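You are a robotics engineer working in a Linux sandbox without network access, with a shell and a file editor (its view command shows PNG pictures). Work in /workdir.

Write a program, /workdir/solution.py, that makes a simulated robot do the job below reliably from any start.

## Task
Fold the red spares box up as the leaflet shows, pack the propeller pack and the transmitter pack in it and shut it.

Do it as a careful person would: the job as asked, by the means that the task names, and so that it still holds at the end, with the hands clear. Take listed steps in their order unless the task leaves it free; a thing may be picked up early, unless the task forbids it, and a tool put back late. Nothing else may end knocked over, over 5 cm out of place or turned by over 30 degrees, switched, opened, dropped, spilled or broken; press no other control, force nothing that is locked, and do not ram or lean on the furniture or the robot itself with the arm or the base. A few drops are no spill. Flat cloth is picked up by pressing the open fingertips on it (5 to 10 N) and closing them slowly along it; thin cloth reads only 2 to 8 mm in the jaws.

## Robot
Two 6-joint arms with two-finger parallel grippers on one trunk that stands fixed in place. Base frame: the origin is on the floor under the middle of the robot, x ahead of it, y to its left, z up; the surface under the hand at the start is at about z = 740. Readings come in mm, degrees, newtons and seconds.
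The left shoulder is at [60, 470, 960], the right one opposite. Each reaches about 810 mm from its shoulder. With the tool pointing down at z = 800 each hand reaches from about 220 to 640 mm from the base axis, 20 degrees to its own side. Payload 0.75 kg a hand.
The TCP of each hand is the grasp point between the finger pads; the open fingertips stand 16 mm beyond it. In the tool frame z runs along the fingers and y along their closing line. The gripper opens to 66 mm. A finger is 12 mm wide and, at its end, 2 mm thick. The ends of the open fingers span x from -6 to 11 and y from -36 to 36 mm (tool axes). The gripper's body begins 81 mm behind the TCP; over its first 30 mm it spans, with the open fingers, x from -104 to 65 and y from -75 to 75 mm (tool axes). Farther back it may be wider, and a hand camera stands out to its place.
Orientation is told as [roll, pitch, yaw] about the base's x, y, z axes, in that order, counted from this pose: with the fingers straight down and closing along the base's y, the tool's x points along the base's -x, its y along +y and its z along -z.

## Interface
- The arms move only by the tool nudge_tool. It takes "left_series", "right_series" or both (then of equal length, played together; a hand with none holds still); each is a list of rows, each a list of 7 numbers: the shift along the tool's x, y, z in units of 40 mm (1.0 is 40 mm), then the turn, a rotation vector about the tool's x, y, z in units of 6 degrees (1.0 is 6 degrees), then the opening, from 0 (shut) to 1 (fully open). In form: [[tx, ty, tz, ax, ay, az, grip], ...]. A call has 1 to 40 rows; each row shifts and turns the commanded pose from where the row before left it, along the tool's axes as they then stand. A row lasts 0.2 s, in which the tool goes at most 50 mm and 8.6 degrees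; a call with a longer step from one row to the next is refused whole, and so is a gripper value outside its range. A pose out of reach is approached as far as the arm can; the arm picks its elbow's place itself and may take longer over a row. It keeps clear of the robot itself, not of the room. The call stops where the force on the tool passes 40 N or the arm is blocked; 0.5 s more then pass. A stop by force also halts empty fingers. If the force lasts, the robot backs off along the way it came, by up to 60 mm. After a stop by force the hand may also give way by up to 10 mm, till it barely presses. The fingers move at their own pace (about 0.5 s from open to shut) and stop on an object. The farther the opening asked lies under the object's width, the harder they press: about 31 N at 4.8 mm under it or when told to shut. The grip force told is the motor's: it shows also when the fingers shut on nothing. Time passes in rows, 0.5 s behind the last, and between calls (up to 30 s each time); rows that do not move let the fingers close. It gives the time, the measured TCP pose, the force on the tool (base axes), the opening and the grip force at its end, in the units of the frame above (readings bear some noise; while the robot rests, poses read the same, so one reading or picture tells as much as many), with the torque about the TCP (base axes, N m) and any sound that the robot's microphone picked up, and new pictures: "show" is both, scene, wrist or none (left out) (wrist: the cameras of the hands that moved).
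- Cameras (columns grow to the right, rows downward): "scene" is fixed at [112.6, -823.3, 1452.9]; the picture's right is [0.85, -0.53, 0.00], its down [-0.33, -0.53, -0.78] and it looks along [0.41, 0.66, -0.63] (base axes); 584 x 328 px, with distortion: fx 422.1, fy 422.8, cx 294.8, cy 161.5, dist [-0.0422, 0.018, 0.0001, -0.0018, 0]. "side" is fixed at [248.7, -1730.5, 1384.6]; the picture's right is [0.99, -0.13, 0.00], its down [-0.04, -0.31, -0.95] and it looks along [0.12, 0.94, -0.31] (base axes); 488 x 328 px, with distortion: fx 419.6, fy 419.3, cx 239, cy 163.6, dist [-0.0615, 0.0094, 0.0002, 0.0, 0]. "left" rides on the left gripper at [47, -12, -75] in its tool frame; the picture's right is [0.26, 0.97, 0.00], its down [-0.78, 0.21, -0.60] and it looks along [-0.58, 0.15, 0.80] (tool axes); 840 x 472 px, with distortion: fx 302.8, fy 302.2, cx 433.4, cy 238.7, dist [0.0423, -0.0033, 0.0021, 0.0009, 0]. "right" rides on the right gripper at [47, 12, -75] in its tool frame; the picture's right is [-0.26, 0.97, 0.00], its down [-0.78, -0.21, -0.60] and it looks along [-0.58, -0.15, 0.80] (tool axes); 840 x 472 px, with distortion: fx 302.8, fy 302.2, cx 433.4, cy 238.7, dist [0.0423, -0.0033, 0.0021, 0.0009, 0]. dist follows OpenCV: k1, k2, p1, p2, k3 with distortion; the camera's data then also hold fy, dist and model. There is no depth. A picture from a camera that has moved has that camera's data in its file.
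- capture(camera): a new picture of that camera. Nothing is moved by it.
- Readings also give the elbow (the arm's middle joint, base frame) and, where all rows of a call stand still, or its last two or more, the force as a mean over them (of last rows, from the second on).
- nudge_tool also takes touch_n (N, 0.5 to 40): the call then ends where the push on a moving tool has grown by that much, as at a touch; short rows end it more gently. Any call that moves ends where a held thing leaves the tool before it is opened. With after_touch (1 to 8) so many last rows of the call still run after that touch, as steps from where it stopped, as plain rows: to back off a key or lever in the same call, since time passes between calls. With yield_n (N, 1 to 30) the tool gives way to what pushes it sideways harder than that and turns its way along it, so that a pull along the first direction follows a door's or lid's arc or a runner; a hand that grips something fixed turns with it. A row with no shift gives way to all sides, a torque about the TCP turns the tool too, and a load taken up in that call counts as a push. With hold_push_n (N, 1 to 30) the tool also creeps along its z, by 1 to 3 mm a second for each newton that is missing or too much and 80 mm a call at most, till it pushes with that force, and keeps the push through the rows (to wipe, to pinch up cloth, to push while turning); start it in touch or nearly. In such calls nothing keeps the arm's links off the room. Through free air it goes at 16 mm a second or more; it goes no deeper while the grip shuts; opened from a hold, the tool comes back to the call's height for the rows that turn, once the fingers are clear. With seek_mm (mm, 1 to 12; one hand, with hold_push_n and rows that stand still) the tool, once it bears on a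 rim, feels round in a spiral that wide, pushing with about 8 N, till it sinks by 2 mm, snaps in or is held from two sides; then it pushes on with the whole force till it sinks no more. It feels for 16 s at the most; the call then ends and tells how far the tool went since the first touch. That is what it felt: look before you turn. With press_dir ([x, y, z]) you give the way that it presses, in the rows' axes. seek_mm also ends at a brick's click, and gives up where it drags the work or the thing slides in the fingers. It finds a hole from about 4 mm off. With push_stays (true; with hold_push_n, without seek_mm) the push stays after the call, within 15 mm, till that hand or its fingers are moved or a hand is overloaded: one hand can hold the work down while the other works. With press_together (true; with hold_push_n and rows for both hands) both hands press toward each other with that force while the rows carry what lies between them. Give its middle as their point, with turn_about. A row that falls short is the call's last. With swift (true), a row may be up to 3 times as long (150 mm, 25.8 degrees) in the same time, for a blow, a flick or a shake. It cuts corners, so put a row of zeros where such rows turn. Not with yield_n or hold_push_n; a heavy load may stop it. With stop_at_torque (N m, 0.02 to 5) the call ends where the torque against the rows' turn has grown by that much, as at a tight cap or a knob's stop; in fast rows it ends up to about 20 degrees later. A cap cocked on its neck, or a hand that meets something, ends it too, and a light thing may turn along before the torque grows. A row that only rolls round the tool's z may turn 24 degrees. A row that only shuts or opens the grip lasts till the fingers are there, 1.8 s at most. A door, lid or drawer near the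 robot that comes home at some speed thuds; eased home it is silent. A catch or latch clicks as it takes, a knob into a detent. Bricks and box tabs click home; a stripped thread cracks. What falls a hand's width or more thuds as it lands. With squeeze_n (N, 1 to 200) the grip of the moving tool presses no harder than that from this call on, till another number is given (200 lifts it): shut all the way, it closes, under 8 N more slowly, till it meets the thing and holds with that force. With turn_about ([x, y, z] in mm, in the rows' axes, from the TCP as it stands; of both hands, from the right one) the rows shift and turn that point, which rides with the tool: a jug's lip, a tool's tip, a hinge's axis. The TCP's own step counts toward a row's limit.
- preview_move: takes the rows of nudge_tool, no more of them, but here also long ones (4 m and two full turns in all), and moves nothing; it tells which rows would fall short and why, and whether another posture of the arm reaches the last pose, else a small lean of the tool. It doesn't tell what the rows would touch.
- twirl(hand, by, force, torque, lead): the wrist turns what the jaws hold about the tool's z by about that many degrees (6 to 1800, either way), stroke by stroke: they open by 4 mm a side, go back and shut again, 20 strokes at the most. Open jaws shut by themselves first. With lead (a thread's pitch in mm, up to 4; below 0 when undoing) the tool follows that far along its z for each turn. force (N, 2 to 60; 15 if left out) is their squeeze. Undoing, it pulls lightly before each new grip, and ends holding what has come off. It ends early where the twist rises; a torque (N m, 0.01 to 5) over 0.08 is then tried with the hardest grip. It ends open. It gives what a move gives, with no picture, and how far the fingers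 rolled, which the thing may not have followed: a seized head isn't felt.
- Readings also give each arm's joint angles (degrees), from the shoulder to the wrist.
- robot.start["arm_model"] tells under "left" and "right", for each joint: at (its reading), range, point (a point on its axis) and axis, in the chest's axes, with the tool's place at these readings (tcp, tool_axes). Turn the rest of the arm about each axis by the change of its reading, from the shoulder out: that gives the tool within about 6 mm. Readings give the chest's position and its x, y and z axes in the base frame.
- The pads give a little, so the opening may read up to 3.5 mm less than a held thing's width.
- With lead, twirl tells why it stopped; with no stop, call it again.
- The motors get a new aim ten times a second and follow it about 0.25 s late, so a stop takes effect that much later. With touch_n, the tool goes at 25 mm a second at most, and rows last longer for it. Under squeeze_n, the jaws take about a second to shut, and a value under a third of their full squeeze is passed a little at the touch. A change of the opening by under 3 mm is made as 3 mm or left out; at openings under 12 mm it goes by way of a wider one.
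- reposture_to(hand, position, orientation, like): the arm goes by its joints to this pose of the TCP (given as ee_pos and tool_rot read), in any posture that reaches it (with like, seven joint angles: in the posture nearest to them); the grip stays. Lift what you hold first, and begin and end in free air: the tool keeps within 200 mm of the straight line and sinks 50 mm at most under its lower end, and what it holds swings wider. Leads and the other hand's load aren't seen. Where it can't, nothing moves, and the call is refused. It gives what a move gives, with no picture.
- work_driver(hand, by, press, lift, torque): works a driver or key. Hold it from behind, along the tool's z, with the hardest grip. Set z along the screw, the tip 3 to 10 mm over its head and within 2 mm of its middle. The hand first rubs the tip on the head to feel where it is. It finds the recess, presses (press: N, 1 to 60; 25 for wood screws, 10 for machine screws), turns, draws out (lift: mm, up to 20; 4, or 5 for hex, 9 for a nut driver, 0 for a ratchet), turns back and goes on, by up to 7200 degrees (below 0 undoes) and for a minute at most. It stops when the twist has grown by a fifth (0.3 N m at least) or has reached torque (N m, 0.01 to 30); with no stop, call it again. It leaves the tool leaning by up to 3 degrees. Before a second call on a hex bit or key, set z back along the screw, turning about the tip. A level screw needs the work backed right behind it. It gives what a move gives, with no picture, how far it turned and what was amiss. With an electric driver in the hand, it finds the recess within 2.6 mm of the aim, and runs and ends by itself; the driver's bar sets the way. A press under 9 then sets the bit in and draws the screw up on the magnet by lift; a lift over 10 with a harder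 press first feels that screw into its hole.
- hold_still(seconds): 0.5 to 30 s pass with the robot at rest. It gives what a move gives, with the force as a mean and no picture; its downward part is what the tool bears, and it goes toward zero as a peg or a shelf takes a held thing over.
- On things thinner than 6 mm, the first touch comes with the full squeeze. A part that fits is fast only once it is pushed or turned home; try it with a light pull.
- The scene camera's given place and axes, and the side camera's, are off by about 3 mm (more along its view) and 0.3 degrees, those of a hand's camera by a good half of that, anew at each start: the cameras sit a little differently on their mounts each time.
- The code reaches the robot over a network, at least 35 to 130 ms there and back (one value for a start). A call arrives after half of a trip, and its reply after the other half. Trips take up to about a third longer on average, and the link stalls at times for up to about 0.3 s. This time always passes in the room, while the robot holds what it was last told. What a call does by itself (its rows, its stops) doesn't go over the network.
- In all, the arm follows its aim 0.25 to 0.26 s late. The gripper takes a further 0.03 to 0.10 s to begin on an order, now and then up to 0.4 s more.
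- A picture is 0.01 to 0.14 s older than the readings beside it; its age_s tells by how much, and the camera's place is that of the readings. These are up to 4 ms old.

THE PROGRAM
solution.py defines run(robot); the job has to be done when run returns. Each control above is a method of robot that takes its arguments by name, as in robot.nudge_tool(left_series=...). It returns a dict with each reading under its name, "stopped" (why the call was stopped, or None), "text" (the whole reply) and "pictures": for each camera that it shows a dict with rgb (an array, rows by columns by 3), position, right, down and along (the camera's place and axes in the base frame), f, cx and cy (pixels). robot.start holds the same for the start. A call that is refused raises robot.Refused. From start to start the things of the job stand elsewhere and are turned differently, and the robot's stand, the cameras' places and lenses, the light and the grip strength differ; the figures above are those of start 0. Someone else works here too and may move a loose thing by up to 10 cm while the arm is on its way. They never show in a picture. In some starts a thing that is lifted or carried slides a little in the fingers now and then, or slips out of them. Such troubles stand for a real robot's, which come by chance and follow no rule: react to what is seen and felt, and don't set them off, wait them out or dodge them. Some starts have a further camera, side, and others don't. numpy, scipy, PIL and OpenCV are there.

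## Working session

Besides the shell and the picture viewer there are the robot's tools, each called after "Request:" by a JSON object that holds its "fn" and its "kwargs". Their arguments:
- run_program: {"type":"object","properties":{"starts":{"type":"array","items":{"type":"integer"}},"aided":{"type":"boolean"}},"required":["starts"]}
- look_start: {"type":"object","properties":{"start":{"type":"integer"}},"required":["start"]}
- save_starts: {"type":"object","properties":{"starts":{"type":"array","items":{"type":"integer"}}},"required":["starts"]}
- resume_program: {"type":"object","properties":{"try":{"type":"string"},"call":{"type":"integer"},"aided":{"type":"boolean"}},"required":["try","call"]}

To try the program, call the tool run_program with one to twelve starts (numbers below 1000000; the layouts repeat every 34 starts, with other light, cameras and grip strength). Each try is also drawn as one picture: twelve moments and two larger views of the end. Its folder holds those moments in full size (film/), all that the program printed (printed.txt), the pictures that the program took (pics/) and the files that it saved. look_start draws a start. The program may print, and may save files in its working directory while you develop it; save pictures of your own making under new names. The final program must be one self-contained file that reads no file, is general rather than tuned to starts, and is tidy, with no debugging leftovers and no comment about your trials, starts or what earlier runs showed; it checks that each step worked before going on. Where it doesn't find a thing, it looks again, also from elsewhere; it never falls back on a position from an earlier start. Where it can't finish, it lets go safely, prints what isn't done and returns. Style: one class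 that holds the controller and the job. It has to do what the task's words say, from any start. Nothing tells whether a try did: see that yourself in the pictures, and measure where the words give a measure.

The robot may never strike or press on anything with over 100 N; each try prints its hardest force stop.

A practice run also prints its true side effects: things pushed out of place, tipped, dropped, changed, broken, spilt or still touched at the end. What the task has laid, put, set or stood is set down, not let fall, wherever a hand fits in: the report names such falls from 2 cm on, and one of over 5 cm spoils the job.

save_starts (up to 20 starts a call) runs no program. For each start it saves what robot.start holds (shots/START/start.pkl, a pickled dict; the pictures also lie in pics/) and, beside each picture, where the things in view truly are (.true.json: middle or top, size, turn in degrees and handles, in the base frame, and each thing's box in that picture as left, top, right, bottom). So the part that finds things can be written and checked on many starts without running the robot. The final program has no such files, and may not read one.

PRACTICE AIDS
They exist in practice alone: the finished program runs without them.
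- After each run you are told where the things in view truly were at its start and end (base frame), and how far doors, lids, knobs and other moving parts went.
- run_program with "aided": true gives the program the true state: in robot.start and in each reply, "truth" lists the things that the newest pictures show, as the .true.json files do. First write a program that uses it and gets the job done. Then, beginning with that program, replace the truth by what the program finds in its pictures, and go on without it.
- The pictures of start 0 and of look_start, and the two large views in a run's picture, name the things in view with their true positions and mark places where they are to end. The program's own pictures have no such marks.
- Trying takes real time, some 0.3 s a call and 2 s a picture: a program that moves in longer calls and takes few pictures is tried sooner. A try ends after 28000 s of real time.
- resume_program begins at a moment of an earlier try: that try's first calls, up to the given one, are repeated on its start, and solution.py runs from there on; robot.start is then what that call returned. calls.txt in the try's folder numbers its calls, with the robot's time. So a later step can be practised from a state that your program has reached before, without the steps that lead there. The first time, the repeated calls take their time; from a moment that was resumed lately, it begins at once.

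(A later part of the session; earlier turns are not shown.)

```bash
cd /workdir && cat src/e_folds* src/f_lid*
```

```text
    # ---- folding ----

    def crease(self, name, along):
        """For a panel of the flat part: its outward direction, its width, and its points (out from the crease, up)."""
        panel = PANELS[name]
        foot = self.world(*(panel.hinge * (1, 1, 0) + along * np.abs(panel.out[[1, 0, 2]])))
        out = self.axes() @ panel.out
        return out, ((panel.outline - panel.hinge[:2]) @ panel.out[:2]).max(), lambda r, z: foot + r * out + z * UP

    def across(self, hand, name, lean, tilt):
        """Tool axes with the fingers closing across a crease, tilted toward the panel's free edge."""
        x, y, _ = PANELS[name].out
        return self.attitude(-90 * SIGN[hand], -lean * SIGN[hand], tilt * x) if x else self.attitude(180, tilt * y)

    def pinch(self, hand, name, along, again, top=28):
        """Starts a flat panel: one finger pins the card behind the crease, the other bears on the edge and tips it up."""
        arm, (out, width, point) = self.arms[hand], self.crease(name, along)
        tilted = partial(self.across, hand, name, 0)
        outer, inner = (partial(finger, tilted(0), way) for way in (out, -out))
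        squeeze, weight = (19, 27) if again else (14, 25)

        def distance():
            return (self.tip(hand) - point(0, 0)) @ out

        def tip_up(tilt, more=0.0, **options):
            self.go(hand, dict(R=tilted(tilt), push=arm.push - more * UP), twist=3, rest=False, **options)

        self.approach(hand, 80, point(width + 6, 8), tilted(-5), outer(OPEN))
        self.go(hand, dict(tip=point(width + 6, -3)), dict(push=-2 * UP), step=4, rest=False)
        arm.level = arm.level - np.clip(self.local(self.tip(hand))[2], -4, 4) * UP
        for inward in 3, 8, 12:
            self.go(hand, dict(tip=point(width - inward, 0)), step=3, rest=False)
            if distance() < width - 1.5:
                break
        self.go(hand, dict(tip=point(distance() - 1, 0), R=tilted(-1.7), push=-20 * UP), step=3)
        edge = distance()
        self.go(hand, dict(tip=point(edge, 0), at=outer(OPEN - 2), gap=width + 1), squeeze_n=10)
        self.go(hand, dict(tip=point(edge - arm.gap, CARD), at=inner(arm.gap), R=tilted(-.7), push=arm.push - 3 * out),
                dict(R=tilted(2)), twist=3, rest=False)
        tip_up(3, np.clip(weight - arm.force[2], -6, 6))
        tip_up(4, np.clip(weight - arm.force[2], -6, 6), squeeze_n=squeeze)
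        tip_up(14)
        for tilt in np.linspace(14, top, 3)[1:]:
            tip_up(tilt, np.clip(22 - np.linalg.norm(arm.force), -10, 0))
        arm.at, arm.grip = inner(arm.gap), arm.gap
        pinned = self.goal(hand)['tip']
        self.go(hand, dict(push=-2 * UP), dict(gap=OPEN, at=inner(OPEN), push=STILL), {}, {},
                dict(tip=pinned + 12 * UP + 3 * out), dict(tip=point(width + 8, 45), at=outer(OPEN), R=tilted(0)),
                dict(tip=point(width + 8, 100)))
        self.angles[name] = 12

    def sweep(self, name, along, top, back, stiffness, press=0, tilt=-6, held=19):
        """The right hand's outer finger takes a raised panel round to `top`, and lets it return to `back`.

        With `press` it bears on the panel there for a while, which sets the crease. The left hand holds the box.
        """
        out, width, point = self.crease(name, along)
        R, start = self.across(RIGHT, name, 22, tilt), self.angles[name]

        def at_angle(angle, load=1.0):
            radial, forward_ = out * cos(angle) + UP * sin(angle), angle + np.interp(angle, [120, 150, 180], [0, 15, 0])
            radius = width - 1 - 3 * ramp(angle, start, start + 15) - 6 * ramp(angle, 70, 100)
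            tip = point(0, CARD / 2) + radius * radial + CARD / 2 * (out * sin(angle) - UP * cos(angle))
            tip[2] = max(tip[2] - 12 * (1 - ramp(angle, 70, 100)), TABLE + 3)
            force = stiffness * ramp(angle, start - 10, 135) + ((press - stiffness) * ramp(angle, 135, top) if press else 0)
            gap = 60 - 30 * ramp(angle, 40, 90)
            return dict(tip=tip, R=R, gap=gap, at=finger(R, out, gap), push=load * force * (UP * cos(forward_) - out * sin(forward_)))

        def follow(waypoints):
            self.move({RIGHT: waypoints, LEFT: [dict(push=-held * UP - w['push'] * (1, 1, 0)) for w in waypoints]}, step=8)

        first = at_angle(start, 0)
        self.approach(RIGHT, 70, first['tip'] + (9 + 14 * ramp(start, 20, 60)) * out, R, first['at'], first['gap'])
        follow([at_angle(angle) for angle in np.linspace(start, top, int((top - start) / 7) + 2)])
        if press:
            last = at_angle(top)
            for _ in range(3):
                short = (self.tip(RIGHT) - last['tip'])[2]
                if short < 1.5:
                    break
                last['push'] = last['push'] - .6 * min(short, 5) * UP
                follow([last])
            self.call('hold_still', seconds=6)
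        last = at_angle(back, 0)
        follow([at_angle(angle, .4 * (angle > 130)) for angle in np.linspace(top, back, 8)[1:]]
               + [dict(last, tip=last['tip'] + 8 * out + 45 * UP)])
        self.angles[name] = top * (.59 if press else .48)

    def fold_side(self, side):
        """Creases a side until it stands by itself."""
        name, s, top = side + ' side', 1 if side == 'near' else -1, 152
        unsure = {name: (-3, 120), side + ' front ear': (-60, 15), side + ' back ear': (-60, 15)}
        self.bring(self.working_x(side, -130), -80)
        for attempt in range(9):
            self.review(RIGHT, unsure, (-10 * s, 95, -90, -12, 0), (95 * s, 70, -90, -20, -5 * s))
            angle = self.angles[name]
            if angle >= 85:
                return
            if angle < 9:
                self.pinch(RIGHT, name, 50, attempt > 0)
                continue
            self.withdraw(RIGHT, 110)
            self.hold(LEFT, -55)
            if angle < 40:
                self.sweep(name, 48, 105, 60, 4.5)
            else:
                self.sweep(name, 48, top, 88, 4.5, press=12)
                self.angles.update({f'{side} {end} ear': -24 for end in ('front', 'back')})
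                top = min(top + 4, 160)
            self.withdraw(LEFT)
        raise Setback(f'the {name} does not stay up')

    def bend_ear(self, hand, side, name, top):
        """Grips an ear and swings it in, well past square, so that it stays square."""
        sx, sy = 1 if side == 'near' else -1, SIGN[hand]

        def at_angle(angle, x=86.5):
            return dict(tip=self.world(sx * (x - 46 * sin(angle)), sy * (78.2 + 46 * cos(angle)), 33),
                        R=self.attitude(sx * sy * (90 + max(angle, -12))))

        start = float(np.clip(self.angles[name], -25, 90))
        self.approach(hand, 70, gap=60, **at_angle(start, 86.5 + 45 / np.tan(np.radians(np.clip(self.angles[side + ' side'], 60, 100)))))
        self.go(hand, dict(gap=0), {}, {}, at_angle(start))
        if self.arms[hand].gap > .8:
            self.go(hand, *map(at_angle, np.linspace(start, top, int((top - start) / 7) + 2)), step=10, twist=7)
            self.call('hold_still', seconds=6)
            self.go(hand, *map(at_angle, np.linspace(top, 85, 9)), twist=7, rest=False)
            self.angles[name] = 86
        self.go(hand, dict(gap=24), {}, dict(tip=self.goal(hand)['tip'] + 70 * UP))

    def fold_ears(self, hand):
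        """Folds in the two ears at a hand's end of the box, while the other hand holds it."""
        end, other, s = ('front', RIGHT, -1) if hand == LEFT else ('back', LEFT, 1)
        names, tops = {side: f'{side} {end} ear' for side in ('far', 'near')}, dict.fromkeys(('far', 'near'), 150.5 - 1.5 * s)
        unsure = dict.fromkeys(names.values(), (-60, 120))
        self.bring(370, -20 * s)
        self.withdraw(other)
        for _ in range(4):
            self.review(hand, unsure, *[(x, 80 * s, -90 * s, -12 * s, 0) for x in (-45, 45)])
            open_sides = [side for side, name in names.items() if self.angles[name] < 82]
            if not open_sides:
                self.withdraw(hand)
                return
            self.withdraw(hand)
            self.hold(other, -122 * s, lean=36, force=14)
            for side in open_sides:
                self.bend_ear(hand, side, names[side], tops[side])
                tops[side] = min(tops[side] + 4, 160)
            self.withdraw(other)
        raise Setback(f'the {end} ears do not stay in')

    def roll_over(self, path):
        """Takes the left hand's inner finger along (Y from the front crease, Z, lean, gap, push along Y, push up)."""
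        waypoints = []
        for y, z, lean, gap, forth, up in path:
            R = self.attitude(180, lean)
            waypoints.append(dict(tip=self.world(0, y - 81.5, z), R=R, gap=gap, at=finger(R, self.axes()[:, 1], gap),
                                  push=self.axes() @ vec(0, forth, up)))
        self.go(LEFT, *waypoints, step=7, twist=3, rest=False)

    def raise_front(self, creased):
        """With the box held, raises the front wall and bends the wall's top over by bearing close to its crease.

        At first a finger goes under the inner wall's edge; once that is `creased`, the fingers straddle the walls.
        """
        self.withdraw(LEFT)
        self.hold(RIGHT, 38, lean=24, force=16, gap=8)
        if creased:
            self.approach(LEFT, 60, self.world(0, -175, 50), self.attitude(180, 45), gap=34)
            self.roll_over([(-50, 52, 45, 34, 0, 0), (-12, 58, 45, 32, 1, 0), (5, 60, 45, 32, 2, 0), (20, 56, 42, 31, 2, -2),
                            (18, 48, 30, 25, 0, -7), (15, 41, 18, 21, -2, -9)])
        else:
            self.approach(LEFT, 60, self.world(0, -199, 4), self.attitude(180, 42), gap=0)
            self.roll_over([(-106, 3, 42, 0, 0, 0), (-98, 17, 43, 0, 0, 0), (-80, 34, 45, 0, 1, 1), (-61, 50, 45, 0, 1, 1),
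                            (-42, 66, 43, 15, 1, 1), (-22, 72, 40, 35, 2, 0), (-6, 71, 36, 42, 3, 0),
                            (6, 68, 32, 44, 7, -4), (12, 65, 28, 44, 7, -6), (16, 59, 24, 44, 4, -8),
                            (19, 53, 21, 44, 0, -9), (19, 45, 18, 44, -2, -9)])
        self.go(RIGHT, dict(push=STILL), dict(tip=self.world(0, 50, 70)), dict(tip=self.world(0, 170, 120)))

    def clamp_front(self, creased):
        """Takes the inner wall down, squeezes it against the front wall and leans it until its tabs click home."""
        wide = [(25, 39, 12, 40, 0, -5), (27, 31, 4, 35, 0, -4), (25, 23, -3, 30, 0, -3), (20, 21, -4, 23, 0, -1)]
        self.roll_over(wide * (not creased) + [(14, 22, -4, 17, 0, 0), (9, 22, -4, 11, 0, 0), (5, 22, -3, 0, 0, 0)])
        self.set_gap(LEFT, 0, squeeze_n=200)
        for slack in 5, 8, 11, 14:                              # tabs that catch on the floor come free with some slack
            if self.arms[LEFT].gap > 10:
                self.set_gap(LEFT, self.arms[LEFT].gap + slack, 3)
                self.set_gap(LEFT, 0)
        for lean in -8, -13, -18, -22:
            if not self.locked():
                self.go(LEFT, dict(R=self.attitude(180, lean)), twist=2)
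        self.set_gap(LEFT, 50 if self.locked() else OPEN)
        self.rise(LEFT)
        self.angles.update(LOCKED_FRONT if self.locked() else SPRUNG_FRONT)

    def locked(self):
        """Whether both tabs of the inner wall have been heard to click home."""
        return self.heard.count('click') >= 2

    def fold_front(self):
        """Folds the front wall up, and the wall's top and the inner wall over the ears, until both tabs have clicked."""
        unsure = {'front wall': (-3, 100), 'wall top': (-3, 100), 'inner wall': (-3, 115)}
        self.bring(335, -62)
        self.withdraw(RIGHT)
        for attempt in range(7):
            y = -130 if self.angles['front wall'] < 45 else -70
            self.review(LEFT, unsure, (0, y, 90, 12, 0), (30, y + 20, 180, 15 - (y + 130) * .4, -20))
            wall, over = self.angles['front wall'], self.angles['wall top'] + self.angles['inner wall']
            if wall > 75 and over > 150 and self.locked():
                self.angles.update(LOCKED_FRONT)
                return
            if wall + over < 7:
                self.pinch(LEFT, 'inner wall', 0, attempt > 0, top=34)
            else:
                self.raise_front(over > 70)
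                self.clamp_front(over > 70)
        raise Setback('the front wall does not lock')

    def fold_wing(self, side):
        """Creases a wing of the lid until it stands square by itself."""
        name, s, top = side + ' wing', 1 if side == 'near' else -1, 156
        self.bring(min(self.working_x(side, -170), 410), 60 + 10 * s)
        for attempt in range(9):
            self.review(RIGHT, {name: (-3, 120)}, (0, 260, -90, -8, 0), (95 * s, 240, -90, -18, -5 * s))
            angle = self.angles[name]
            if angle >= 89:
                return
            if angle < 9:
                self.pinch(RIGHT, name, 228, attempt > 0)
                continue
            self.withdraw(RIGHT, 300)
            self.hold(LEFT, 146, force=16)
            if angle < 40:
                self.sweep(name, 243, 105, 60, 5)
            else:
                self.sweep(name, 243, top, 90, 5, press=6)
                top = min(top + 4, 164)
            self.withdraw(LEFT, 60)
        raise Setback(f'the {name} does not stay up')

    def fold_flap(self):
        """Creases the flap only so far that it will spring against the front wall and keep the lid shut."""
        self.bring(380, 70)
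        for attempt in range(7):
            self.review(RIGHT, {'flap': (-3, 90)}, (0, 290, -90, -8, 0), (30, 270, 180, -5, -20))
            if self.angles['flap'] >= 42:
                return
            if self.angles['flap'] < 9:
                self.pinch(RIGHT, 'flap', 0, attempt > 0)
                continue
            self.withdraw(RIGHT, 320)
            self.hold(LEFT, 146, force=16)
            self.sweep('flap', 0, 105, 60, 5, tilt=-20)
            self.withdraw(LEFT, 60)
        raise Setback('the flap does not stay up')

    # ---- the back wall and the lid ----

    def on_lid(self, wall, lid, r, depth=2.0, x=0.0):
        """The point r along the lid and `depth` out from its middle plane, for angles of the back wall and the lid."""
        both = wall + lid
        return self.world(x, 81.5 + 51 * cos(wall) + r * cos(both) + depth * sin(both),
                          CARD / 2 + 51 * sin(wall) + r * sin(both) - depth * cos(both))

    def hold_rim(self):
        """The left hand holds the box down by the top of its front wall."""
        self.approach(LEFT, 55, self.world(0, -78.5, 62), self.attitude(180, 48), gap=0)
        self.go(LEFT, dict(tip=self.world(0, -78.5, 54)), dict(push=-16 * UP), step=4)

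    def leave_rim(self):
        self.go(LEFT, dict(push=STILL), dict(tip=self.world(0, -112, 62)), dict(tip=self.world(0, -135, 130), R=self.attitude(180, 35)), step=12)

    def lift_lid(self):
        """Lifts the lid off the table by its near wing, so that a finger can get under it."""
        def at_share(share):
            return dict(tip=self.on_lid(60 * share, 12 * share, 83, -18, 80), R=self.attitude(-90, 40 * share - 15))

        self.approach(RIGHT, 80, gap=40, **at_share(0))
        self.set_gap(RIGHT, 0, squeeze_n=15)
        if self.arms[RIGHT].gap > .8:
            self.go(RIGHT, *map(at_share, (.25, .5, .75, 1)), step=10, twist=4)
            self.call('hold_still', seconds=4)
            self.go(RIGHT, at_share(.8), at_share(.6), rest=False)
            self.angles['back wall'] = 21
        self.go(RIGHT, dict(gap=30), {}, {}, dict(tip=self.goal(RIGHT)['tip'] + self.axes() @ vec(0, -10, 70)), squeeze_n=200)

    def raise_lid(self, gap):
        """The right hand gets under the lid, or behind it if it stands, and pushes until the back wall is square."""
        wall, lid, back = self.angles['back wall'], self.angles['lid'], self.axes()[:, 1]
        self.travel(RIGHT, self.world(0, 350, 230), self.attitude(180, -35), gap=0)
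        if wall + lid < 70:
            under = self.axes() @ vec(0, -cos(59), -sin(59)) * 40
            path = [dict(tip=self.on_lid(wall + (50 - wall) * t, lid + (4 - lid) * t, 153) + under, R=self.attitude(180, -55))
                    for t in np.linspace(0, 1, 4)]
            path += [dict(tip=self.on_lid(65, 8, 110)), self.behind_lid(80, 10, 80, -55, gap / 3)]
        else:
            path = [self.behind_lid(wall, lid, 70, -55, gap / 3)]
        first = path[0]
        self.go(RIGHT, dict(first, tip=first['tip'] + 45 * back + 15 * UP), dict(tip=first['tip'] + 22 * back), free=True)
        self.go(RIGHT, *path, self.behind_lid(90, max(lid, 15), 61, -54, gap), step=10)

    def behind_lid(self, wall, lid, r, lean, gap=OPEN):
        """The waypoint at which the right hand's upper finger bears on the outside of the lid."""
        R = self.attitude(180, lean)
        return dict(tip=self.on_lid(wall, lid, r), R=R, gap=gap, at=finger(R, -self.axes()[:, 1], gap))

    def look_at_lid(self):
        """Gives the angles of the back wall and the lid."""
        self.withdraw(RIGHT, 340)
        self.look(LEFT, {'back wall': (-3, 96), 'lid': (-6, 99)}, (0, 0, 90, 25, 0), (40, 40, 180, 20, -25))
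        return self.angles['back wall'], self.angles['lid']

    def fold_back(self):
        """Creases the back wall; it springs back to a slant, which leaves the box open for the packs."""
        for _ in range(6):
            wall, lid = self.look_at_lid()
            if wall >= 33:
                return
            self.hold_rim()
            if wall + lid < 13:
                self.lift_lid()
            else:
                self.raise_lid(0)
                self.call('hold_still', seconds=6)
                self.go(RIGHT, dict(tip=self.on_lid(70, 10, 90)), dict(tip=self.on_lid(50, 4, 120)), dict(tip=self.world(0, 300, 150)), step=10)
                self.angles.update({'back wall': 42, 'lid': 0})
            self.leave_rim()
        raise Setback('the back wall does not stay up')

    def round_corner(self, ajar, flap, reach, depth=CARD / 2, force=0.0):
        """Waypoints at which the left hand spans the lid's front corner, one finger on the lid and one on the flap.

        The lid is `ajar` degrees from shut, the flap is bent by `flap`, and the finger is `reach` down the flap.
        """
        slope, back = flap - ajar, self.axes()[:, 1]
        upper = self.on_lid(90, 90 - ajar, 128)
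        lower = self.on_lid(90, 90 - ajar, 153.1, 0) + self.axes() @ vec(0, -reach * cos(slope) - depth * sin(slope),
                                                                         -reach * sin(slope) + depth * cos(slope))
        span = (upper - lower) @ self.axes()
        R, gap = self.attitude(180, np.degrees(np.arctan2(span[2], span[1]))), min(np.linalg.norm(span), OPEN)
        return {LEFT: [dict(tip=upper, R=R, gap=gap, at=finger(R, back, gap), push=force * back)], RIGHT: [dict(push=-force * back)]}

    def bring_lid_over(self):
        """Brings the lid over, bends the flap in behind the front wall and presses the lid down."""
        self.hold_rim()
        self.raise_lid(OPEN)
        self.go(RIGHT, *[self.behind_lid(90, lid, 60, lean) for lid, lean in ((30, -50), (45, -45), (55, -40), (62, -35))
                         if lid >= min(self.angles['lid'], 62)], step=8)
        self.leave_rim()
        self.go(LEFT, dict(tip=self.world(0, -110, 175), R=self.attitude(180, 15), gap=OPEN), *self.round_corner(42, 55, 40, 8)[LEFT], step=12)
        for stage in ((30, 55, 38, 6), (24, 56, 34), (24, 75, 32, 1.4, 1), (24, 95, 32, 1.4, 1.7), (23, 115, 32, 1.4, 2.5),
                      (14, 110, 28, 1.4, 2.5), (13, 85, 24), (12, 50, 24)):
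            self.move(self.round_corner(*stage), step=5)
        R = self.attitude(180, 10)
        for ajar, force in (12, 0), (5, 0), (-.5, 2):
            self.go(LEFT, dict(tip=self.on_lid(90, 90 - ajar, 130), R=R, gap=OPEN, at=finger(R, self.axes()[:, 1], OPEN), push=-force * UP), step=6)
        self.call('hold_still', seconds=6)
        self.go(RIGHT, dict(tip=self.goal(RIGHT)['tip'] + self.axes() @ vec(0, 15, 40)), dict(tip=self.world(0, 150, 150)), step=10)
        self.go(LEFT, dict(tip=self.world(0, -50, 110), push=STILL), step=10)
        self.angles.update({'back wall': 90, 'lid': 91, 'flap': 88})

    def shut(self):
        """Shuts the lid until it stays shut with the hands off."""
        for _ in range(4):
            wall, lid = self.look_at_lid()
            if wall > 82 and wall + lid > 175:
                return
            self.bring_lid_over()
        raise Setback('the lid does not stay shut')
```

```bash
cd /workdir && cat src/g_packs* src/h_job* dev/tail.py /tmp/w.py l.sh
```

```text
    # ---- the packs ----

    def outline(self, name, place=None):
        """Points round the edge of a pack."""
        corners = placed(rectangle(PACKS[name]), self.packs[name] if place is None else place)
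        return np.vstack([np.linspace(a, b, 12) for a, b in zip(corners, np.roll(corners, 1, axis=0))])

    def along_pack(self, tip, heading, like=0.0):
        """Upright tool axes along a heading, the way round that leaves the left wrist's last joint nearest to `like`."""
        def awkwardness(R):
            roll = inverse(LEFT, tip - R @ TIP, R)[5]
            return abs(roll - like) + 999 * (abs(roll) > 160)

        return min((tool_axes(heading + half) for half in (0, 180)), key=awkwardness)

    def in_box(self, point):
        return (np.abs(self.local(vec(*point[:2], 0))[:2]) < (85, 78)).all()

    def find_pack(self, name):
        """Looks at a pack closely, and all over the table if it is not where it was."""
        for across in 0, -110, 110:
            if name in self.packs:
                spot = vec(*self.packs[name][:2], TABLE)
                attitudes = tool_axes(-90, -8), self.along_pack(spot, self.packs[name][2])
                views = [self.view_from(LEFT, spot - 190 * R[:, 2] + 15 * R[:, 0], R) for R in attitudes]
                if self.spot_pack(name, views, spot[:2], CARD * self.in_box(spot)):
                    return
                del self.packs[name]
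            self.spot_pack(name, self.overview([LEFT], across))
        raise Setback(f'the {name} is nowhere to be seen')

    def drag_pack(self, name):
        """Draws a pack toward the left shoulder with the fingertips."""
        spot = vec(*self.packs[name][:2], TABLE + PACK_HEIGHT)
        out = (spot - shoulder(LEFT)) * (1, 1, 0)
        shift = -unit(out) * max(np.linalg.norm(out) - 520, 60)
        frame = about(2, np.degrees(np.arctan2(out[1], out[0])))
        R = min((tool_axes(0, 0, tilt, frame) for tilt in (15, 25, 35, 42, 48)), key=lambda R: np.linalg.norm(shortfall(LEFT, spot, R)))
        self.press(LEFT, spot, R, 5, 20)
        self.go(LEFT, dict(push=2 * unit(shift) - 5 * UP), dict(tip=self.goal(LEFT)['tip'] + shift, R=tool_axes(0, 0, 10, frame)),
                dict(push=-5 * UP), step=10, twist=3)
        self.packs[name] = self.packs[name] + shift
        self.rise(LEFT)

    def take_pack(self, name):
        """Grips a pack across its middle, drawing it within reach first if need be; gives the tool's axes."""
        for _ in range(6):
            self.find_pack(name)
            spot = vec(*self.packs[name][:2], TABLE + 5)
            R = self.along_pack(spot, self.packs[name][2])
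            if shortfall(LEFT, spot, R).any() or spot[0] > self.room(spot[1], 100) - 70:
                self.drag_pack(name)
                continue
            self.approach(LEFT, 70, spot + 28 * UP, R)
            self.go(LEFT, dict(tip=spot), step=8)
            self.set_gap(LEFT, 0, 7, squeeze_n=20)
            if abs(self.arms[LEFT].gap - PACKS[name][1] + 1) < 5:
                return R
            self.set_gap(LEFT, OPEN, squeeze_n=200)
            self.rise(LEFT)
        raise Setback(f'the {name} cannot be gripped')

    def move_pack(self, name, place, height):
        """Takes a pack, carries it at a height and sets it down at a place; if that goes wrong it puts the pack back."""
        R = self.take_pack(name)
        origin, spot = self.goal(LEFT)['tip'], vec(*place[:2], TABLE + 5 + CARD * self.in_box(place))
        try:
            self.go(LEFT, dict(tip=origin + height * UP), step=12)
            self.travel(LEFT, spot + height * UP, self.along_pack(spot, place[2], self.arms[LEFT].aim[5]), 0, 20)
            self.go(LEFT, dict(tip=spot + 8 * UP), step=10)
            self.go(LEFT, dict(tip=spot - UP), step=3)
        except Setback:
            if self.arms[LEFT].gap > PACKS[name][1] - 6:
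                self.rise(LEFT, height=130)
                self.jump(LEFT, origin + 125 * UP, R)
                self.go(LEFT, dict(tip=origin), step=10)
            raise
        self.packs[name] = place
        self.set_gap(LEFT, PACKS[name][1] + 9, squeeze_n=200)
        self.rise(LEFT)

    def clear_table(self):
        """Lays the packs to the left of where the folding goes on."""
        self.stand_by(RIGHT)
        for _ in range(6):
            astray = [name for name in PACKS if name not in self.packs or self.outline(name)[:, 1].min() < 245]
            if not astray:
                return
            for name in PACKS.keys() - self.packs.keys():
                self.find_pack(name)
            name = min(astray, key=lambda name: np.linalg.norm(self.packs[name][:2] - shoulder(LEFT)[:2]))
            others = self.outline(next(other for other in PACKS if other != name))

            def merit(place):
                gap = np.linalg.norm(self.outline(name, place)[:, None] - others, axis=2).min()
                return min(gap, 45) + .1 * abs(place[0] - 445) - .03 * abs(place[0] - self.packs[name][0])

            self.move_pack(name, max((vec(x, 290, 0) for x in np.linspace(305, 565, 14)
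                                      if abs(x - 435) <= 132 - PACKS[name][0] / 2), key=merit), 26)
            self.find_pack(name)
        raise Setback('the packs stay in the way')

    def pack(self, name, y):
        """Lays a pack in the box, across it at y."""
        for _ in range(6):
            self.look_at_lid()
            self.find_pack(name)
            if all(self.in_box(point) for point in self.outline(name)):
                return
            spot = self.world(0, y, 0)
            if shortfall(LEFT, spot, DOWN_POSE).any() or spot[0] < 320:
                self.withdraw(LEFT, 310)
                self.slide(vec(*self.station))
            else:
                self.move_pack(name, vec(*spot[:2], self.place[2]), 68)
        raise Setback(f'the {name} does not lie in the box')

    # ---- the job ----

    def go_home(self):
        for hand in HANDS:
            self.jump(hand, vec(340, -SIGN[hand] * 270, TABLE + 300), tool_axes(0))

    def let_go(self):
        """Opens the fingers and takes both hands straight up, then apart."""
        for action in ([partial(self.set_gap, hand, OPEN, squeeze_n=200) for hand in HANDS]
                       + [partial(self.rise, hand, height=200) for hand in HANDS] + [self.go_home]):
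            try:
                action()
            except Setback as setback:
                print(f'While letting go: {setback}')

    def prepare(self):
        """Lays the blank where both hands reach it, and calibrates the arms there."""
        self.carry(self.working_x('far', -130), -80)
        self.calibrate(8)

    def steps(self):
        """The job in the leaflet's order."""
        return [('find the blank', self.survey),
                ('lay the packs aside', self.clear_table),
                ('bring the blank within reach', self.prepare),
                ('fold the far side', partial(self.fold_side, 'far')),
                ('fold the near side', partial(self.fold_side, 'near')),
                ('fold the back ears', partial(self.fold_ears, RIGHT)),
                ('fold the front ears', partial(self.fold_ears, LEFT)),
                ('fold and lock the front wall', self.fold_front),
                ('fold the far wing', partial(self.fold_wing, 'far')),
                ('fold the near wing', partial(self.fold_wing, 'near')),
                ('fold the flap', self.fold_flap),
                ('fold the back wall', self.fold_back),
                ('pack the propeller pack', partial(self.pack, 'propeller pack', -24)),
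                ('pack the transmitter pack', partial(self.pack, 'transmitter pack', 36)),
                ('shut the lid', self.shut)]

    def persist(self, text, step):
        """Does a step, letting go and beginning it again after a setback; False if it keeps failing."""
        for _ in range(4):
            try:
                step()
                return True
            except (Setback, ValueError, ArithmeticError) as setback:
                print(f'Setback in "{text}": {setback}')
                self.let_go()
        return False

    def run(self):
        steps = self.steps()
        for done, (text, step) in enumerate(steps):
            if not self.persist(text, step):
                print('Not done: ' + ', '.join(text for text, _ in steps[done:]) + '.')
                return
        self.let_go()
        print('The box is folded, packed and shut.')


def run(robot):
    BoxPacker(robot).run()


# ======== dev harness ========
import sys, pickle, glob, time, traceback
from scipy.spatial import cKDTree
np.set_printoptions(suppress=True, precision=1, linewidth=220)
TRUE = {'right side':'near side','left side':'far side','right front ear':'near front ear','left front ear':'far front ear','right back ear':'near back ear','left back ear':'far back ear','right lid wing':'near wing','left lid wing':'far wing','lid flap':'flap'}
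SH = {n:''.join(w[0] for w in n.split()) if n not in ('lid','flap','far wing') else {'far wing':'fwi'}.get(n,n) for n in CREASES}
def _box(x,y,z,d=6):
    g=[np.linspace(a,b,max(2,int(abs(b-a)/d)+1)) for a,b in (x,y,z)]; P=np.stack(np.meshgrid(*g,indexing='ij'),-1); m=np.ones(P.shape[:3],bool); m[1:-1,1:-1,1:-1]=False
    return P[m]
_BODY={h:np.vstack([_box((-22,22),(-76,76),(-70,-82)),_box((-32,28),(-76,76),(-82,-100)),_box((-35,20),(-20,20),(-100,-125)),_box((-100,-60),(-27,27),(-88,-128)),_box((-60,-35),(-15,15),(-105,-122)),
      _box((20,62),(SIGN[h]*2,SIGN[h]*22),(-67,-86)),_box((-35,32),(-33,33),(-125,-225))]) for h in HANDS}
_F={}
def cloud(h,q,g):
    p,R,ax,pt=forward(h,q); g=int(round(g))
    if g not in _F:
        out=[]
        for z in np.arange(16.8,-70,-4):
            f=lambda v:np.interp(-z,[-16.8,35,50,70],v); x0,x1,y0,y1=f([-2.8,-23,-28,-20]),f([7.3,22,28,20]),f([0,4,5,6]),f([1.3,24,27,27])
            for s in (1,-1): out.append(_box((x0,x1),(s*(g/2+y0),s*(g/2+y1)),(z,z),4))
        _F[g]=np.unique(np.vstack(out),axis=0)
    d=unit(pt[3]-pt[2]); a=unit(np.cross(d,UP)); b=np.cross(d,a)
    fore=np.array([pt[2]+d*t+(a*cos(w)+b*sin(w))*(38 if t>200 else 30) for t in range(0,301,10) for w in range(0,360,30)])
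    return np.vstack([p+_F[g]@R.T,p+_BODY[h]@R.T,fore])
LAST=[None]; _fit=fit_box
def fit_box(*a):
    LAST[0]=_fit(*a); return LAST[0]
class Dev(BoxPacker):
    def __init__(s,robot):
        s.T={}; s.n=0; s.views=[]; s.t0=time.process_time(); sys.stdout=s.out=open('o.txt','w',buffering=1); super().__init__(robot)
    def read(s,r):
        super().read(r); s.fresh=set()
        for t in r.get('truth',[]):
            n=t['name'].replace('red spares ','').replace('box ',''); n=TRUE.get(n,n); s.T[n]=t; s.fresh.add(n)
        for k in r:
            if 'reach' in k or k=='heard': print('   !',s.n,k[:22],str(r[k])[:110])
        if r.get('stopped'): print('   ! STOP',s.n,r['stopped'][:110],[f.name for f in traceback.extract_stack()[-9:-4]])
    def call(s,control,**a):
        s.n+=1; r=super().call(control,**a)
        if control!='capture':
            for h in HANDS:
                if np.linalg.norm(r.get(h+'_contact_force',0))>33: print(f'   ! {s.n} F{h[0]}',vec(*r[h+'_contact_force']),[f.name for f in traceback.extract_stack()[-6:-3]])
            c={h:cloud(h,A.q+s.errors[h][:6],A.gap) for h,A in s.arms.items()}
            d=cKDTree(c[LEFT]).query(c[RIGHT],distance_upper_bound=60)[0].min()
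            if d<8: print(f'   ! {s.n} HH{d:.0f}',[f.name for f in traceback.extract_stack()[-7:-3]])
        return r
    def true_place(s):
        b=s.T['box']; return vec(*b['centre'][:2],b['yaw'])
    def ang(s,n): return s.T.get(n,{}).get('now',np.nan)
    def err(s):
        if 'box' not in s.T: return ''
        e=s.place-s.true_place(); e[2]=wrap(e[2]); return f'e{e}'+(f" t{s.T['box']['tilt']}" if s.T['box'].get('tilt') else '')
    def snapshot(s,hand):
        v=super().snapshot(hand); v.n=s.n; v.rgb=s.reply['pictures'][hand]['rgb']
        s.views.append(dict(n=s.n,hand=hand,reply={k:x for k,x in s.reply.items() if k not in ('pictures','text')},pic={k:x for k,x in s.reply['pictures'][hand].items() if k!='rgb'},
                            errors=dict(s.errors),place=s.place.copy(),angles=dict(s.angles),T=dict(s.T),arms={h:(A.q.copy(),A.gap) for h,A in s.arms.items()}))
        return v
    def learn(s,view):
        ok=super().learn(view)
        if s.verbose or not ok: print(' learn',view.n,view.hand[0],ok,f'{LAST[0].agree.sum()}/{len(LAST[0].agree)}',s.errors[view.hand][:9],s.err())
        return ok
    verbose=False
    def track(s,views,ranges):
        s.views[-1]['track']=([v.n for v in views],ranges); ok=super().track(views,ranges); names=set(ranges)
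        print(' see',views[-1].n,views[-1].hand[0],'' if ok else 'FAILED',f'{LAST[0].agree.sum()}/{len(LAST[0].agree)}',s.place,s.err(),' '.join(f'{SH[n]}={s.angles[n]:.0f}/{s.ang(n):.0f}' for n in CREASES if n in names or n in s.fresh and abs(s.angles[n]-s.ang(n))>4))
        return ok
    def spot_pack(s,name,views,*a,**k):
        ok=super().spot_pack(name,views,*a,**k); t=s.T.get(name); e=''
        if ok and t: e=s.packs[name]-vec(*t['centre'][:2],t['yaw']); e[2]=wrap(e[2],180)
        print(' pack',views[-1].n,name[:4],s.packs[name] if ok else 'NOT FOUND',e); return ok
    def jump(s,hand,tip,R):
        if s.n>3: print('   jump',s.n,hand,[f.name for f in traceback.extract_stack()[-5:-1]])
        super().jump(hand,tip,R)
    def pinch(s,hand,name,*a,**k):
        super().pinch(hand,name,*a,**k); print(f' pinch {s.n} level {s.arms[hand].level[2]:.1f}')
    def mark(s,name):
        pickle.dump({k:v for k,v in vars(s).items() if k not in ('robot','out','views','reply','t0')},open(f'cp_{name}.pkl','wb')); print(f'== {name} at call {s.n} t={s.reply.get("t")} cpu={time.process_time()-s.t0:.0f}')
    def load(s,run,name):
        vars(s).update(pickle.load(open(glob.glob(f'/workdir/runs/{run}*/cp_{name}.pkl')[0],'rb')))
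    def save(s): pickle.dump(s.views,open('views.pkl','wb'))
def whole(s,first=0):
    for k,(text,step) in enumerate(s.steps()):
        if k<first: continue
        if not s.persist(text,step): break
        s.mark(str(k))
def run(robot):
    s=Dev(robot)
    try: script(s)
    except Setback as e: print('SETBACK',s.n,e)
    except Exception: traceback.print_exc(file=sys.stdout)
    s.save()
def script(s): whole(s)
#!/bin/bash
# l.sh run [pattern] : condensed logs
for d in /workdir/runs/$1*; do echo "#### $(basename $d)"; grep -v "^ learn" $d/o.txt | python3 /workdir/dev/cond.py "$2"; done
```

Request:
{"fn": "resume_program", "kwargs": {"try": "runs/068_start13", "call": 433, "aided": true}}

```text
start 13: the program ran to its end; ended at 938 s after 14 calls; force stops 1, the hardest at 40 N; side effects: none; picture: runs/069_start13/film.png
truly, at the start (base frame, mm): red spares box middle [464.0, 21.0, 741.0], turned 179.0 degrees; propeller pack middle [343.0, 286.0, 749.0], turned 35.0 degrees; red spares box inside top [464.0, 19.0, 743.0], turned 179.0 degrees; transmitter pack middle [496.0, 297.0, 749.0], turned -170.0 degrees; red spares box right side middle [352.0, 23.0, 741.0], turned to 0.0 degrees (shut 90.0, open 0.0); red spares box right back ear middle [351.0, -84.0, 741.0], turned to 0.0 degrees (shut 90.0, open 0.0); red spares box back wall middle [463.0, -86.0, 741.0], turned to -0.0 degrees (shut 90.0, open 0.0); red spares box right front ear middle [354.0, 131.0, 741.0], turned to -0.0 degrees (shut 90.0, open 0.0); red spares box right lid wing middle [359.0, -190.0, 741.0], turned to 0.0 degrees (shut 90.0, open 0.0); red spares box inner wall middle [467.0, 186.0, 741.0], turned to -0.0 degrees (shut 90.0, open 0.0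); red spares box front wall middle [466.0, 128.0, 741.0], turned to -0.0 degrees (shut 90.0, open 0.0); red spares box lid middle [461.0, -188.0, 741.0], turned to 0.0 degrees (shut 90.0, open 0.0); red spares box wall top middle [467.0, 157.0, 741.0], turned to -0.0 degrees (shut 90.0, open 0.0); red spares box left side middle [577.0, 19.0, 741.0], turned to 0.0 degrees (shut 90.0, open 0.0); red spares box left back ear middle [575.0, -88.0, 741.0], turned to 0.0 degrees (shut 90.0, open 0.0); red spares box left lid wing middle [562.0, -193.0, 741.0], turned to 0.0 degrees (shut 90.0, open 0.0)
truly, at the end (base frame, mm): red spares box middle [326.0, -48.0, 742.0], turned -176.0 degrees; propeller pack middle [383.0, 288.0, 749.0], turned 0.0 degrees; red spares box inside top [326.0, -50.0, 743.0], turned -176.0 degrees; transmitter pack middle [496.0, 297.0, 749.0], turned -170.0 degrees; red spares box wall top middle [321.0, 30.0, 793.0], turned to 76.5 degrees (shut 90.0, open 0.0); red spares box front wall middle [321.0, 34.0, 767.0], turned to 89.6 degrees (shut 90.0, open 0.0); red spares box inner wall middle [321.0, 27.0, 769.0], turned to 102.5 degrees (shut 90.0, open 0.0); red spares box back wall middle [334.0, -155.0, 742.0], turned to -0.0 degrees (shut 90.0, open 0.0); red spares box left back ear middle [390.0, -124.0, 767.0], turned to 85.0 degrees (shut 90.0, open 0.0); red spares box right back ear middle [274.0, -132.0, 767.0], turned to 85.6 degrees (shut 90.0, open 0.0); red spares box right front ear middle [264.0, 26.0, 767.0], turned to 89.6 degrees (shut 90.0, open 0.0); red spares box left front ear middle [378.0, 34.0, 767.0], turned to 89.6 degrees (shut 90.0, open 0.0); red spares box left side middle [413.0, -42.0, 767.0],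 turned to 89.8 degrees (shut 90.0, open 0.0); red spares box right side middle [240.0, -54.0, 767.0], turned to 90.1 degrees (shut 90.0, open 0.0); red spares box lid middle [341.0, -257.0, 741.0], turned to 0.0 degrees (shut 90.0, open 0.0); red spares box left lid wing middle [442.0, -253.0, 742.0], turned to 0.1 degrees (shut 90.0, open 0.0)
truly, parts that move: red spares box right side turns from 90 (shut) to 0 (open) degrees: 0 at the start, 0 to 90.2 on the way, 90.1 at the end; red spares box right back ear turns from 90 (shut) to 0 (open) degrees: 0 at the start, 0 to 85.6 on the way, 85.6 at the end; red spares box back wall turns from 90 (shut) to 0 (open) degrees: -0 at the start, -0.1 to 0.3 on the way, -0 at the end; red spares box right front ear turns from 90 (shut) to 0 (open) degrees: -0 at the start, -0 to 101 on the way, 89.6 at the end; red spares box right lid wing turns from 90 (shut) to 0 (open) degrees: 0 at the start, 0 to 0.3 on the way, 0.3 at the end; red spares box inner wall turns from 90 (shut) to 0 (open) degrees: -0 at the start, -0 to 109.2 on the way, 102.5 at the end; red spares box front wall turns from 90 (shut) to 0 (open) degrees: -0 at the start, -0 to 91 on the way, 89.6 at the end; red spares box lid turns from 90 (shut) to 0 (open) degrees: 0 at the start, -0.1 to 0 on the way, 0 at the end
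```

```bash
cd /workdir && cat runs/069_start13/o.txt | cut -c1-220; cat runs/069_start13/calls.txt | tail -15 | cut -c1-200
```

```text
  332 roll tip[21. 23.] l10 g41.9/3 F[-4.  6.] fw89 wt97 iw62 e[2.1 1.3 0.2]
  333 roll tip[26. 11.] l3 g41.4/2 F[-8.  6.] fw89 wt96 iw63 e[2.1 1.3 0.2]
  334 roll tip[27.  3.] l-3 g40.3/0 F[-13.  11.] fw89 wt96 iw63 e[2.1 1.3 0.2]
  335 roll tip[27.  3.] l-4 g34.9/0 F[-11.  15.] fw89 wt96 iw63 e[2.1 1.3 0.2]
  336 roll tip[24.  3.] l-3 g28.6/6 F[24. -2.] fw89 wt96 iw64 e[3.1 1.3 0.2]
  337 roll tip[16.  4.] l-3 g20.0/10 F[20. -2.] fw89 wt80 iw88 e[ 3.1 -0.7  0.2]
  338 roll tip[3. 4.] l-4 g8.6/21 F[12. -2.] fw90 wt71 iw109 e[3.1 0.3 0.2]
  339 gap tip[3. 4.] l-4 g8.6/21 F[14. -2.] fw90 wt71 iw109 e[3.1 0.3 0.2]
  340 lean tip[3. 4.] l-7 g9.1/22 F[-1.  1.] fw90 wt74 iw106 e[3.1 0.3 0.2]
   ! 341 left hand out of reach row 1 (row 1: the arm would meet the other arm; short by 7.0 mm and 2.0 degrees)
  341 lean tip[3. 4.] l-7 g9.1/21 F[-11.   2.] fw90 wt74 iw106 e[3.1 0.3 0.2]
   ! 342 left hand out of reach row 1 (row 1: the arm would meet the other arm; short by 10.0 mm and 3.0 degrees)
  342 lean tip[3. 4.] l-7 g9.1/21 F[-10.   1.] fw90 wt74 iw106 e[3.1 0.3 0.2]
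   ! 343 left hand out of reach row 1 (row 1: the arm would meet the other arm; short by 11.0 mm and 3.0 degrees)
  343 lean tip[3. 5.] l-7 g9.1/20 F[-9.  1.] fw90 wt74 iw106 e[3.1 0.3 0.2]
  344 gap tip[-2.  7.] l-8 g49.4/0 F[-14.   6.] fw90 wt76 iw103 e[3.1 1.3 0.2]
   ! STOP 345 stopped in row 7 (left hand): the force on the tool passed its limit at 40 N (the readings are from after the  ['<module>', 'run', 'script', 'rise', 'move']
   ! 345 HH2 ['<module>', 'run', 'script', 'rise']
SETBACK 345 stopped in row 7 (left hand): the force on the tool passed its limit at 40 N (the readings are from after the stop); the commanded pose is now the measured one
433 921.2 s nudge_tool
434 922.8 s nudge_tool
435 924.0 s nudge_tool
436 925.2 s nudge_tool
437 926.1 s nudge_tool
438 927.2 s nudge_tool
439 928.2 s nudge_tool
440 929.1 s nudge_tool
441 930.5 s nudge_tool
442 932.3 s nudge_tool
443 933.0 s nudge_tool
444 933.9 s nudge_tool
445 934.7 s nudge_tool
446 936.3 s nudge_tool
447 938.2 s nudge_tool
```

```bash
cd /workdir && grep -h "heard" runs/065*/o.txt | cut -c1-150 | head -30; cat runs/068_start13/o.txt | cut -c1-170 | tail -42; ls runs/069_start13 runs/069_start13/film
```

```text
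   ! 525 heard click, click
   ! 535 heard click, click
   ! 467 heard click, click
   ! 494 heard click, click
   ! 612 heard click, click
   ! 464 heard click, click
   ! 523 heard click, click
   jump 331 left ['run', 'script', 'restart', 'go_home']
   jump 332 right ['run', 'script', 'restart', 'go_home']
 see 340 l  318/347 [ 336.1  -64.7 -177.8] e[ 2.1 -0.7  0.2] fw=3/0 wt=-3/1 iw=11/15
  348 roll tip[-102.   15.] l43 g0.0/16 F[-5. -4.] fw0 wt2 iw18 e[ 2.1 -0.7  0.2]
  349 roll tip[-85.  53.] l45 g0.0/17 F[-4. -7.] fw14 wt9 iw30 e[2.1 0.3 0.2]
  350 roll tip[-54.  83.] l45 g0.0/17 F[-3. -7.] fw38 wt10 iw31 e[2.1 0.3 0.2]
  351 roll tip[ 13. 102.] l34 g0.0/17 F[-9.  2.] fw80 wt8 iw29 e[2.1 0.3 0.2]
  353 roll tip[-75.  66.] l48 g0.0/16 F[1. 3.] fw43 wt1 iw17 e[2.1 1.3 0.2]
  354 roll tip[-60.  38.] l55 g0.0/16 F[-4.  5.] fw43 wt1 iw17 e[2.1 1.3 0.2]
  355 roll tip[-36.  60.] l51 g9.8/0 F[-3. -5.] fw56 wt1 iw17 e[2.1 1.3 0.2]
  356 roll tip[-10.  70.] l42 g37.8/0 F[-8.  3.] fw79 wt2 iw17 e[2.1 1.3 0.2]
  357 roll tip[ 2. 72.] l40 g40.6/0 F[-8.  4.] fw88 wt2 iw17 e[2.1 1.3 0.2]
  358 roll tip[ 9. 69.] l36 g43.4/0 F[-11.   6.] fw90 wt8 iw24 e[2.1 1.3 0.2]
  359 roll tip[15. 65.] l32 g43.8/0 F[-11.  10.] fw91 wt28 iw34 e[2.1 1.3 0.2]
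  360 roll tip[19. 56.] l26 g44.5/2 F[-7. 12.] fw91 wt62 iw34 e[2.1 1.3 0.2]
  361 roll tip[19. 55.] l19 g44.2/0 F[-12.  19.] fw91 wt64 iw36 e[2.1 1.3 0.2]
  363 roll tip[ 6. 26.] l-3 g19.4/20 F[11. -2.] fw89 wt96 iw63 e[ 1.1 -1.7  0.2]
  364 gap tip[ 6. 26.] l-3 g19.2/19 F[10. -2.] fw89 wt96 iw64 e[ 1.1 -1.7  0.2]
  365 gap tip[ 6. 26.] l-3 g25.0/4 F[ 9. -0.] fw89 wt95 iw56 e[ 1.1 -3.7  0.2]
  366 gap tip[ 6. 27.] l-3 g18.2/21 F[9. 0.] fw89 wt92 iw70 e[ 1.1 -1.7  0.2]
  367 gap tip[ 6. 26.] l-2 g25.8/2 F[13. -2.] fw88 wt91 iw60 e[ 1.1 -3.7  0.2]
  368 gap tip[ 6. 26.] l-2 g18.2/21 F[12. -1.] fw89 wt91 iw70 e[ 1.1 -1.7  0.2]
  369 gap tip[ 7. 26.] l-2 g29.4/0 F[12. -1.] fw88 wt88 iw60 e[ 1.1 -4.7  0.2]
  370 gap tip[ 6. 27.] l-2 g17.4/21 F[8. 0.] fw89 wt88 iw74 e[ 1.1 -1.7  0.2]
  371 gap tip[ 6. 27.] l-2 g31.7/0 F[10. -0.] fw88 wt86 iw63 e[ 1.1 -2.7  0.2]
  372 gap tip[ 7. 28.] l-2 g15.7/21 F[10. -0.] fw89 wt81 iw84 e[1.1 0.3 0.2]
  373 lean tip[ 7. 28.] l-7 g15.7/21 F[-3.  3.] fw90 wt76 iw92 e[0.1 0.3 0.2]
  374 lean tip[ 8. 30.] l-12 g16.3/21 F[5. 4.] fw91 wt73 iw96 e[0.1 2.3 0.2] t1
  375 lean tip[ 8. 30.] l-17 g13.0/21 F[10.  4.] fw90 wt72 iw108 e[-0.9  6.3  0.2] t1
   ! 376 heard click, click
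  376 lean tip[ 4. 30.] l-21 g14.7/21 F[-8.  3.] fw90 wt80 iw101 e[ 1.1  3.3 -0.8] t1
  377 gap tip[ 3. 31.] l-21 g49.8/0 F[-16.   2.] fw90 wt79 iw100 e[ 1.1  3.3 -0.8]
 see 382 l  295/306 [ 336.4  -68.8 -177.4] e[ 1.4 -0.8 -0.4] fw=89/90 wt=89/79 iw=99/100
runs/069_start13:
calls.txt
film
film.png
o.txt
printed.txt
solution.py
views.pkl

runs/069_start13/film:
00_857s.png
01_857s.png
02_857s.png
03_903s.png
04_903s.png
05_903s.png
06_903s.png
07_903s.png
08_903s.png
09_938s.png
10_938s.png
11_938s.png
```

```bash
cd /workdir && awk '/^def script/{p=1} p' runs/068_start13/solution.py | cut -c1-260; cat dev/sub.py; ./l.sh 065_start0 | cut -c1-200 | tail -32
```

```text
def script(s):
    restart(s,'065_start13','6'); s.angles['inner wall']=12; s.arms[LEFT].level=vec(0,0,1.5); spy(s,False); s.withdraw(RIGHT)
    s.look(LEFT,FRONT,(0, -130, 90, 12, 0), (30, -110, 180, 15, -20))
    s.withdraw(LEFT); s.hold(RIGHT, 38, lean=24, force=16, gap=8)
    s.approach(LEFT, 60, s.world(0, -199, 4), s.attitude(180, 42), gap=0)
    for w in [[(-106,3,42,0,0,0),(-98,17,43,0,0,0)],[arc(99,20,44,0,0,1),arc(99,32,45,0,1,2)],[arc(99,45,45,0,2,2),arc(99,58,45,0,2,1)],[arc(99,71,42,0,3,0),arc(99,84,38,0,3,0),arc(99,97,34,0,3,0)]]:
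        s.roll_over(w)
    s.call('hold_still',seconds=3)
    s.roll_over([arc(99,80,38,0,0,0),arc(99,60,45,0,0,0),arc(99,40,48,0,0,0)])
    s.roll_over([arc(80,30,52,0,0,0),arc(68.5,32,55,0,0,0)])
    for w in [[arc(68.5,45,53,0,1,1),arc(68.5,58,50,10,2,1)],[arc(68.5,70,46,25,3,1),arc(68.5,82,42,38,4,0)],[(1,70,39,42,6,-1)],[(7,69,36,44,12,-6)],[(14,65,32,44,12,-11)],[(19,57,26,44,6,-12)],[(20,47,18,44,-1,-9)]]:
        s.roll_over(w)
    s.go(RIGHT, dict(push=STILL), dict(tip=s.world(0, 50, 70)), dict(tip=s.world(0, 170, 120)))
    s.clamp_front(False)
    s.look(LEFT,FRONT,(0, -70, 90, 12, 0), (30, -50, 180, -9, -20))
def sub(p,*pairs):
    p='/workdir/'+p; s=open(p).read()
    for a,b in pairs:
        assert s.count(a)==1,(p,a,s.count(a)); s=s.replace(a,b)
    open(p,'w').write(s)
def between(p,start,end,new):
    p='/workdir/'+p; s=open(p).read(); i=s.index(start); j=s.index(end,i+1) if end else len(s)
    open(p,'w').write(s[:i]+new+s[j:])
#### 065_start0
0@34 p | t
1@82 p | p | t | t | t
2@168 . | . | . | . | .
3@258 . | p0.6 | fs8 | p0.7 | fs16 | . | . | fs16 | fs52 | fs92 ffe-33 fbe-33
4@325 . | . | . | p0.6 | ns11 | ns48 | ns88 nfe-18 nbe-18
5@376 . | . | . | nbe-18 fbe-32 | nbe86 fbe85
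6@420 . | . | nfe-18 ffe-32 | nfe84 ffe85
7@531 . | nbe=86/71 fbe81 | . | p1.0 | iw6 nbe=86/72 fbe81 | ! 466 Fl -5.9 14.5 30.4 pinch tip_up go | p1.3 | iw10 nbe=86/72 fbe81 | . | . | . | p1.4 | iw=8/13 nbe=86/72 fbe81 | ! 525 heard click clic
8@594 nbe=86/72 fbe81 | . | fbe81 | p0.7 | fbe81 fwi10 | nbe=86/75 fbe81 fwi51 | nbe=86/76 fbe81 fwi97
9@686 nbe=86/76 fbe81 | . | . | . | . | p0.8 | nbe=86/76 nw12 fbe81 | nbe=86/77 nw46 fbe81 | nbe=86/77 nw94 fbe81
10@734 nbe=86/77 fbe81 | . | . | p0.7 | flap13 nbe=86/77 | flap49 nbe=86/77 fbe81
end nbe=86/77 | bw=10/5 lid=12/19 nbe=86/79 | bw14 lid45 | bw16 lid57 nbe=86/95 | bw18 lid59 nbe=86/101 | bw21 lid61 nbe=86/102 | Setback in "fold the back wall": the back wall does not stay up | jump
```

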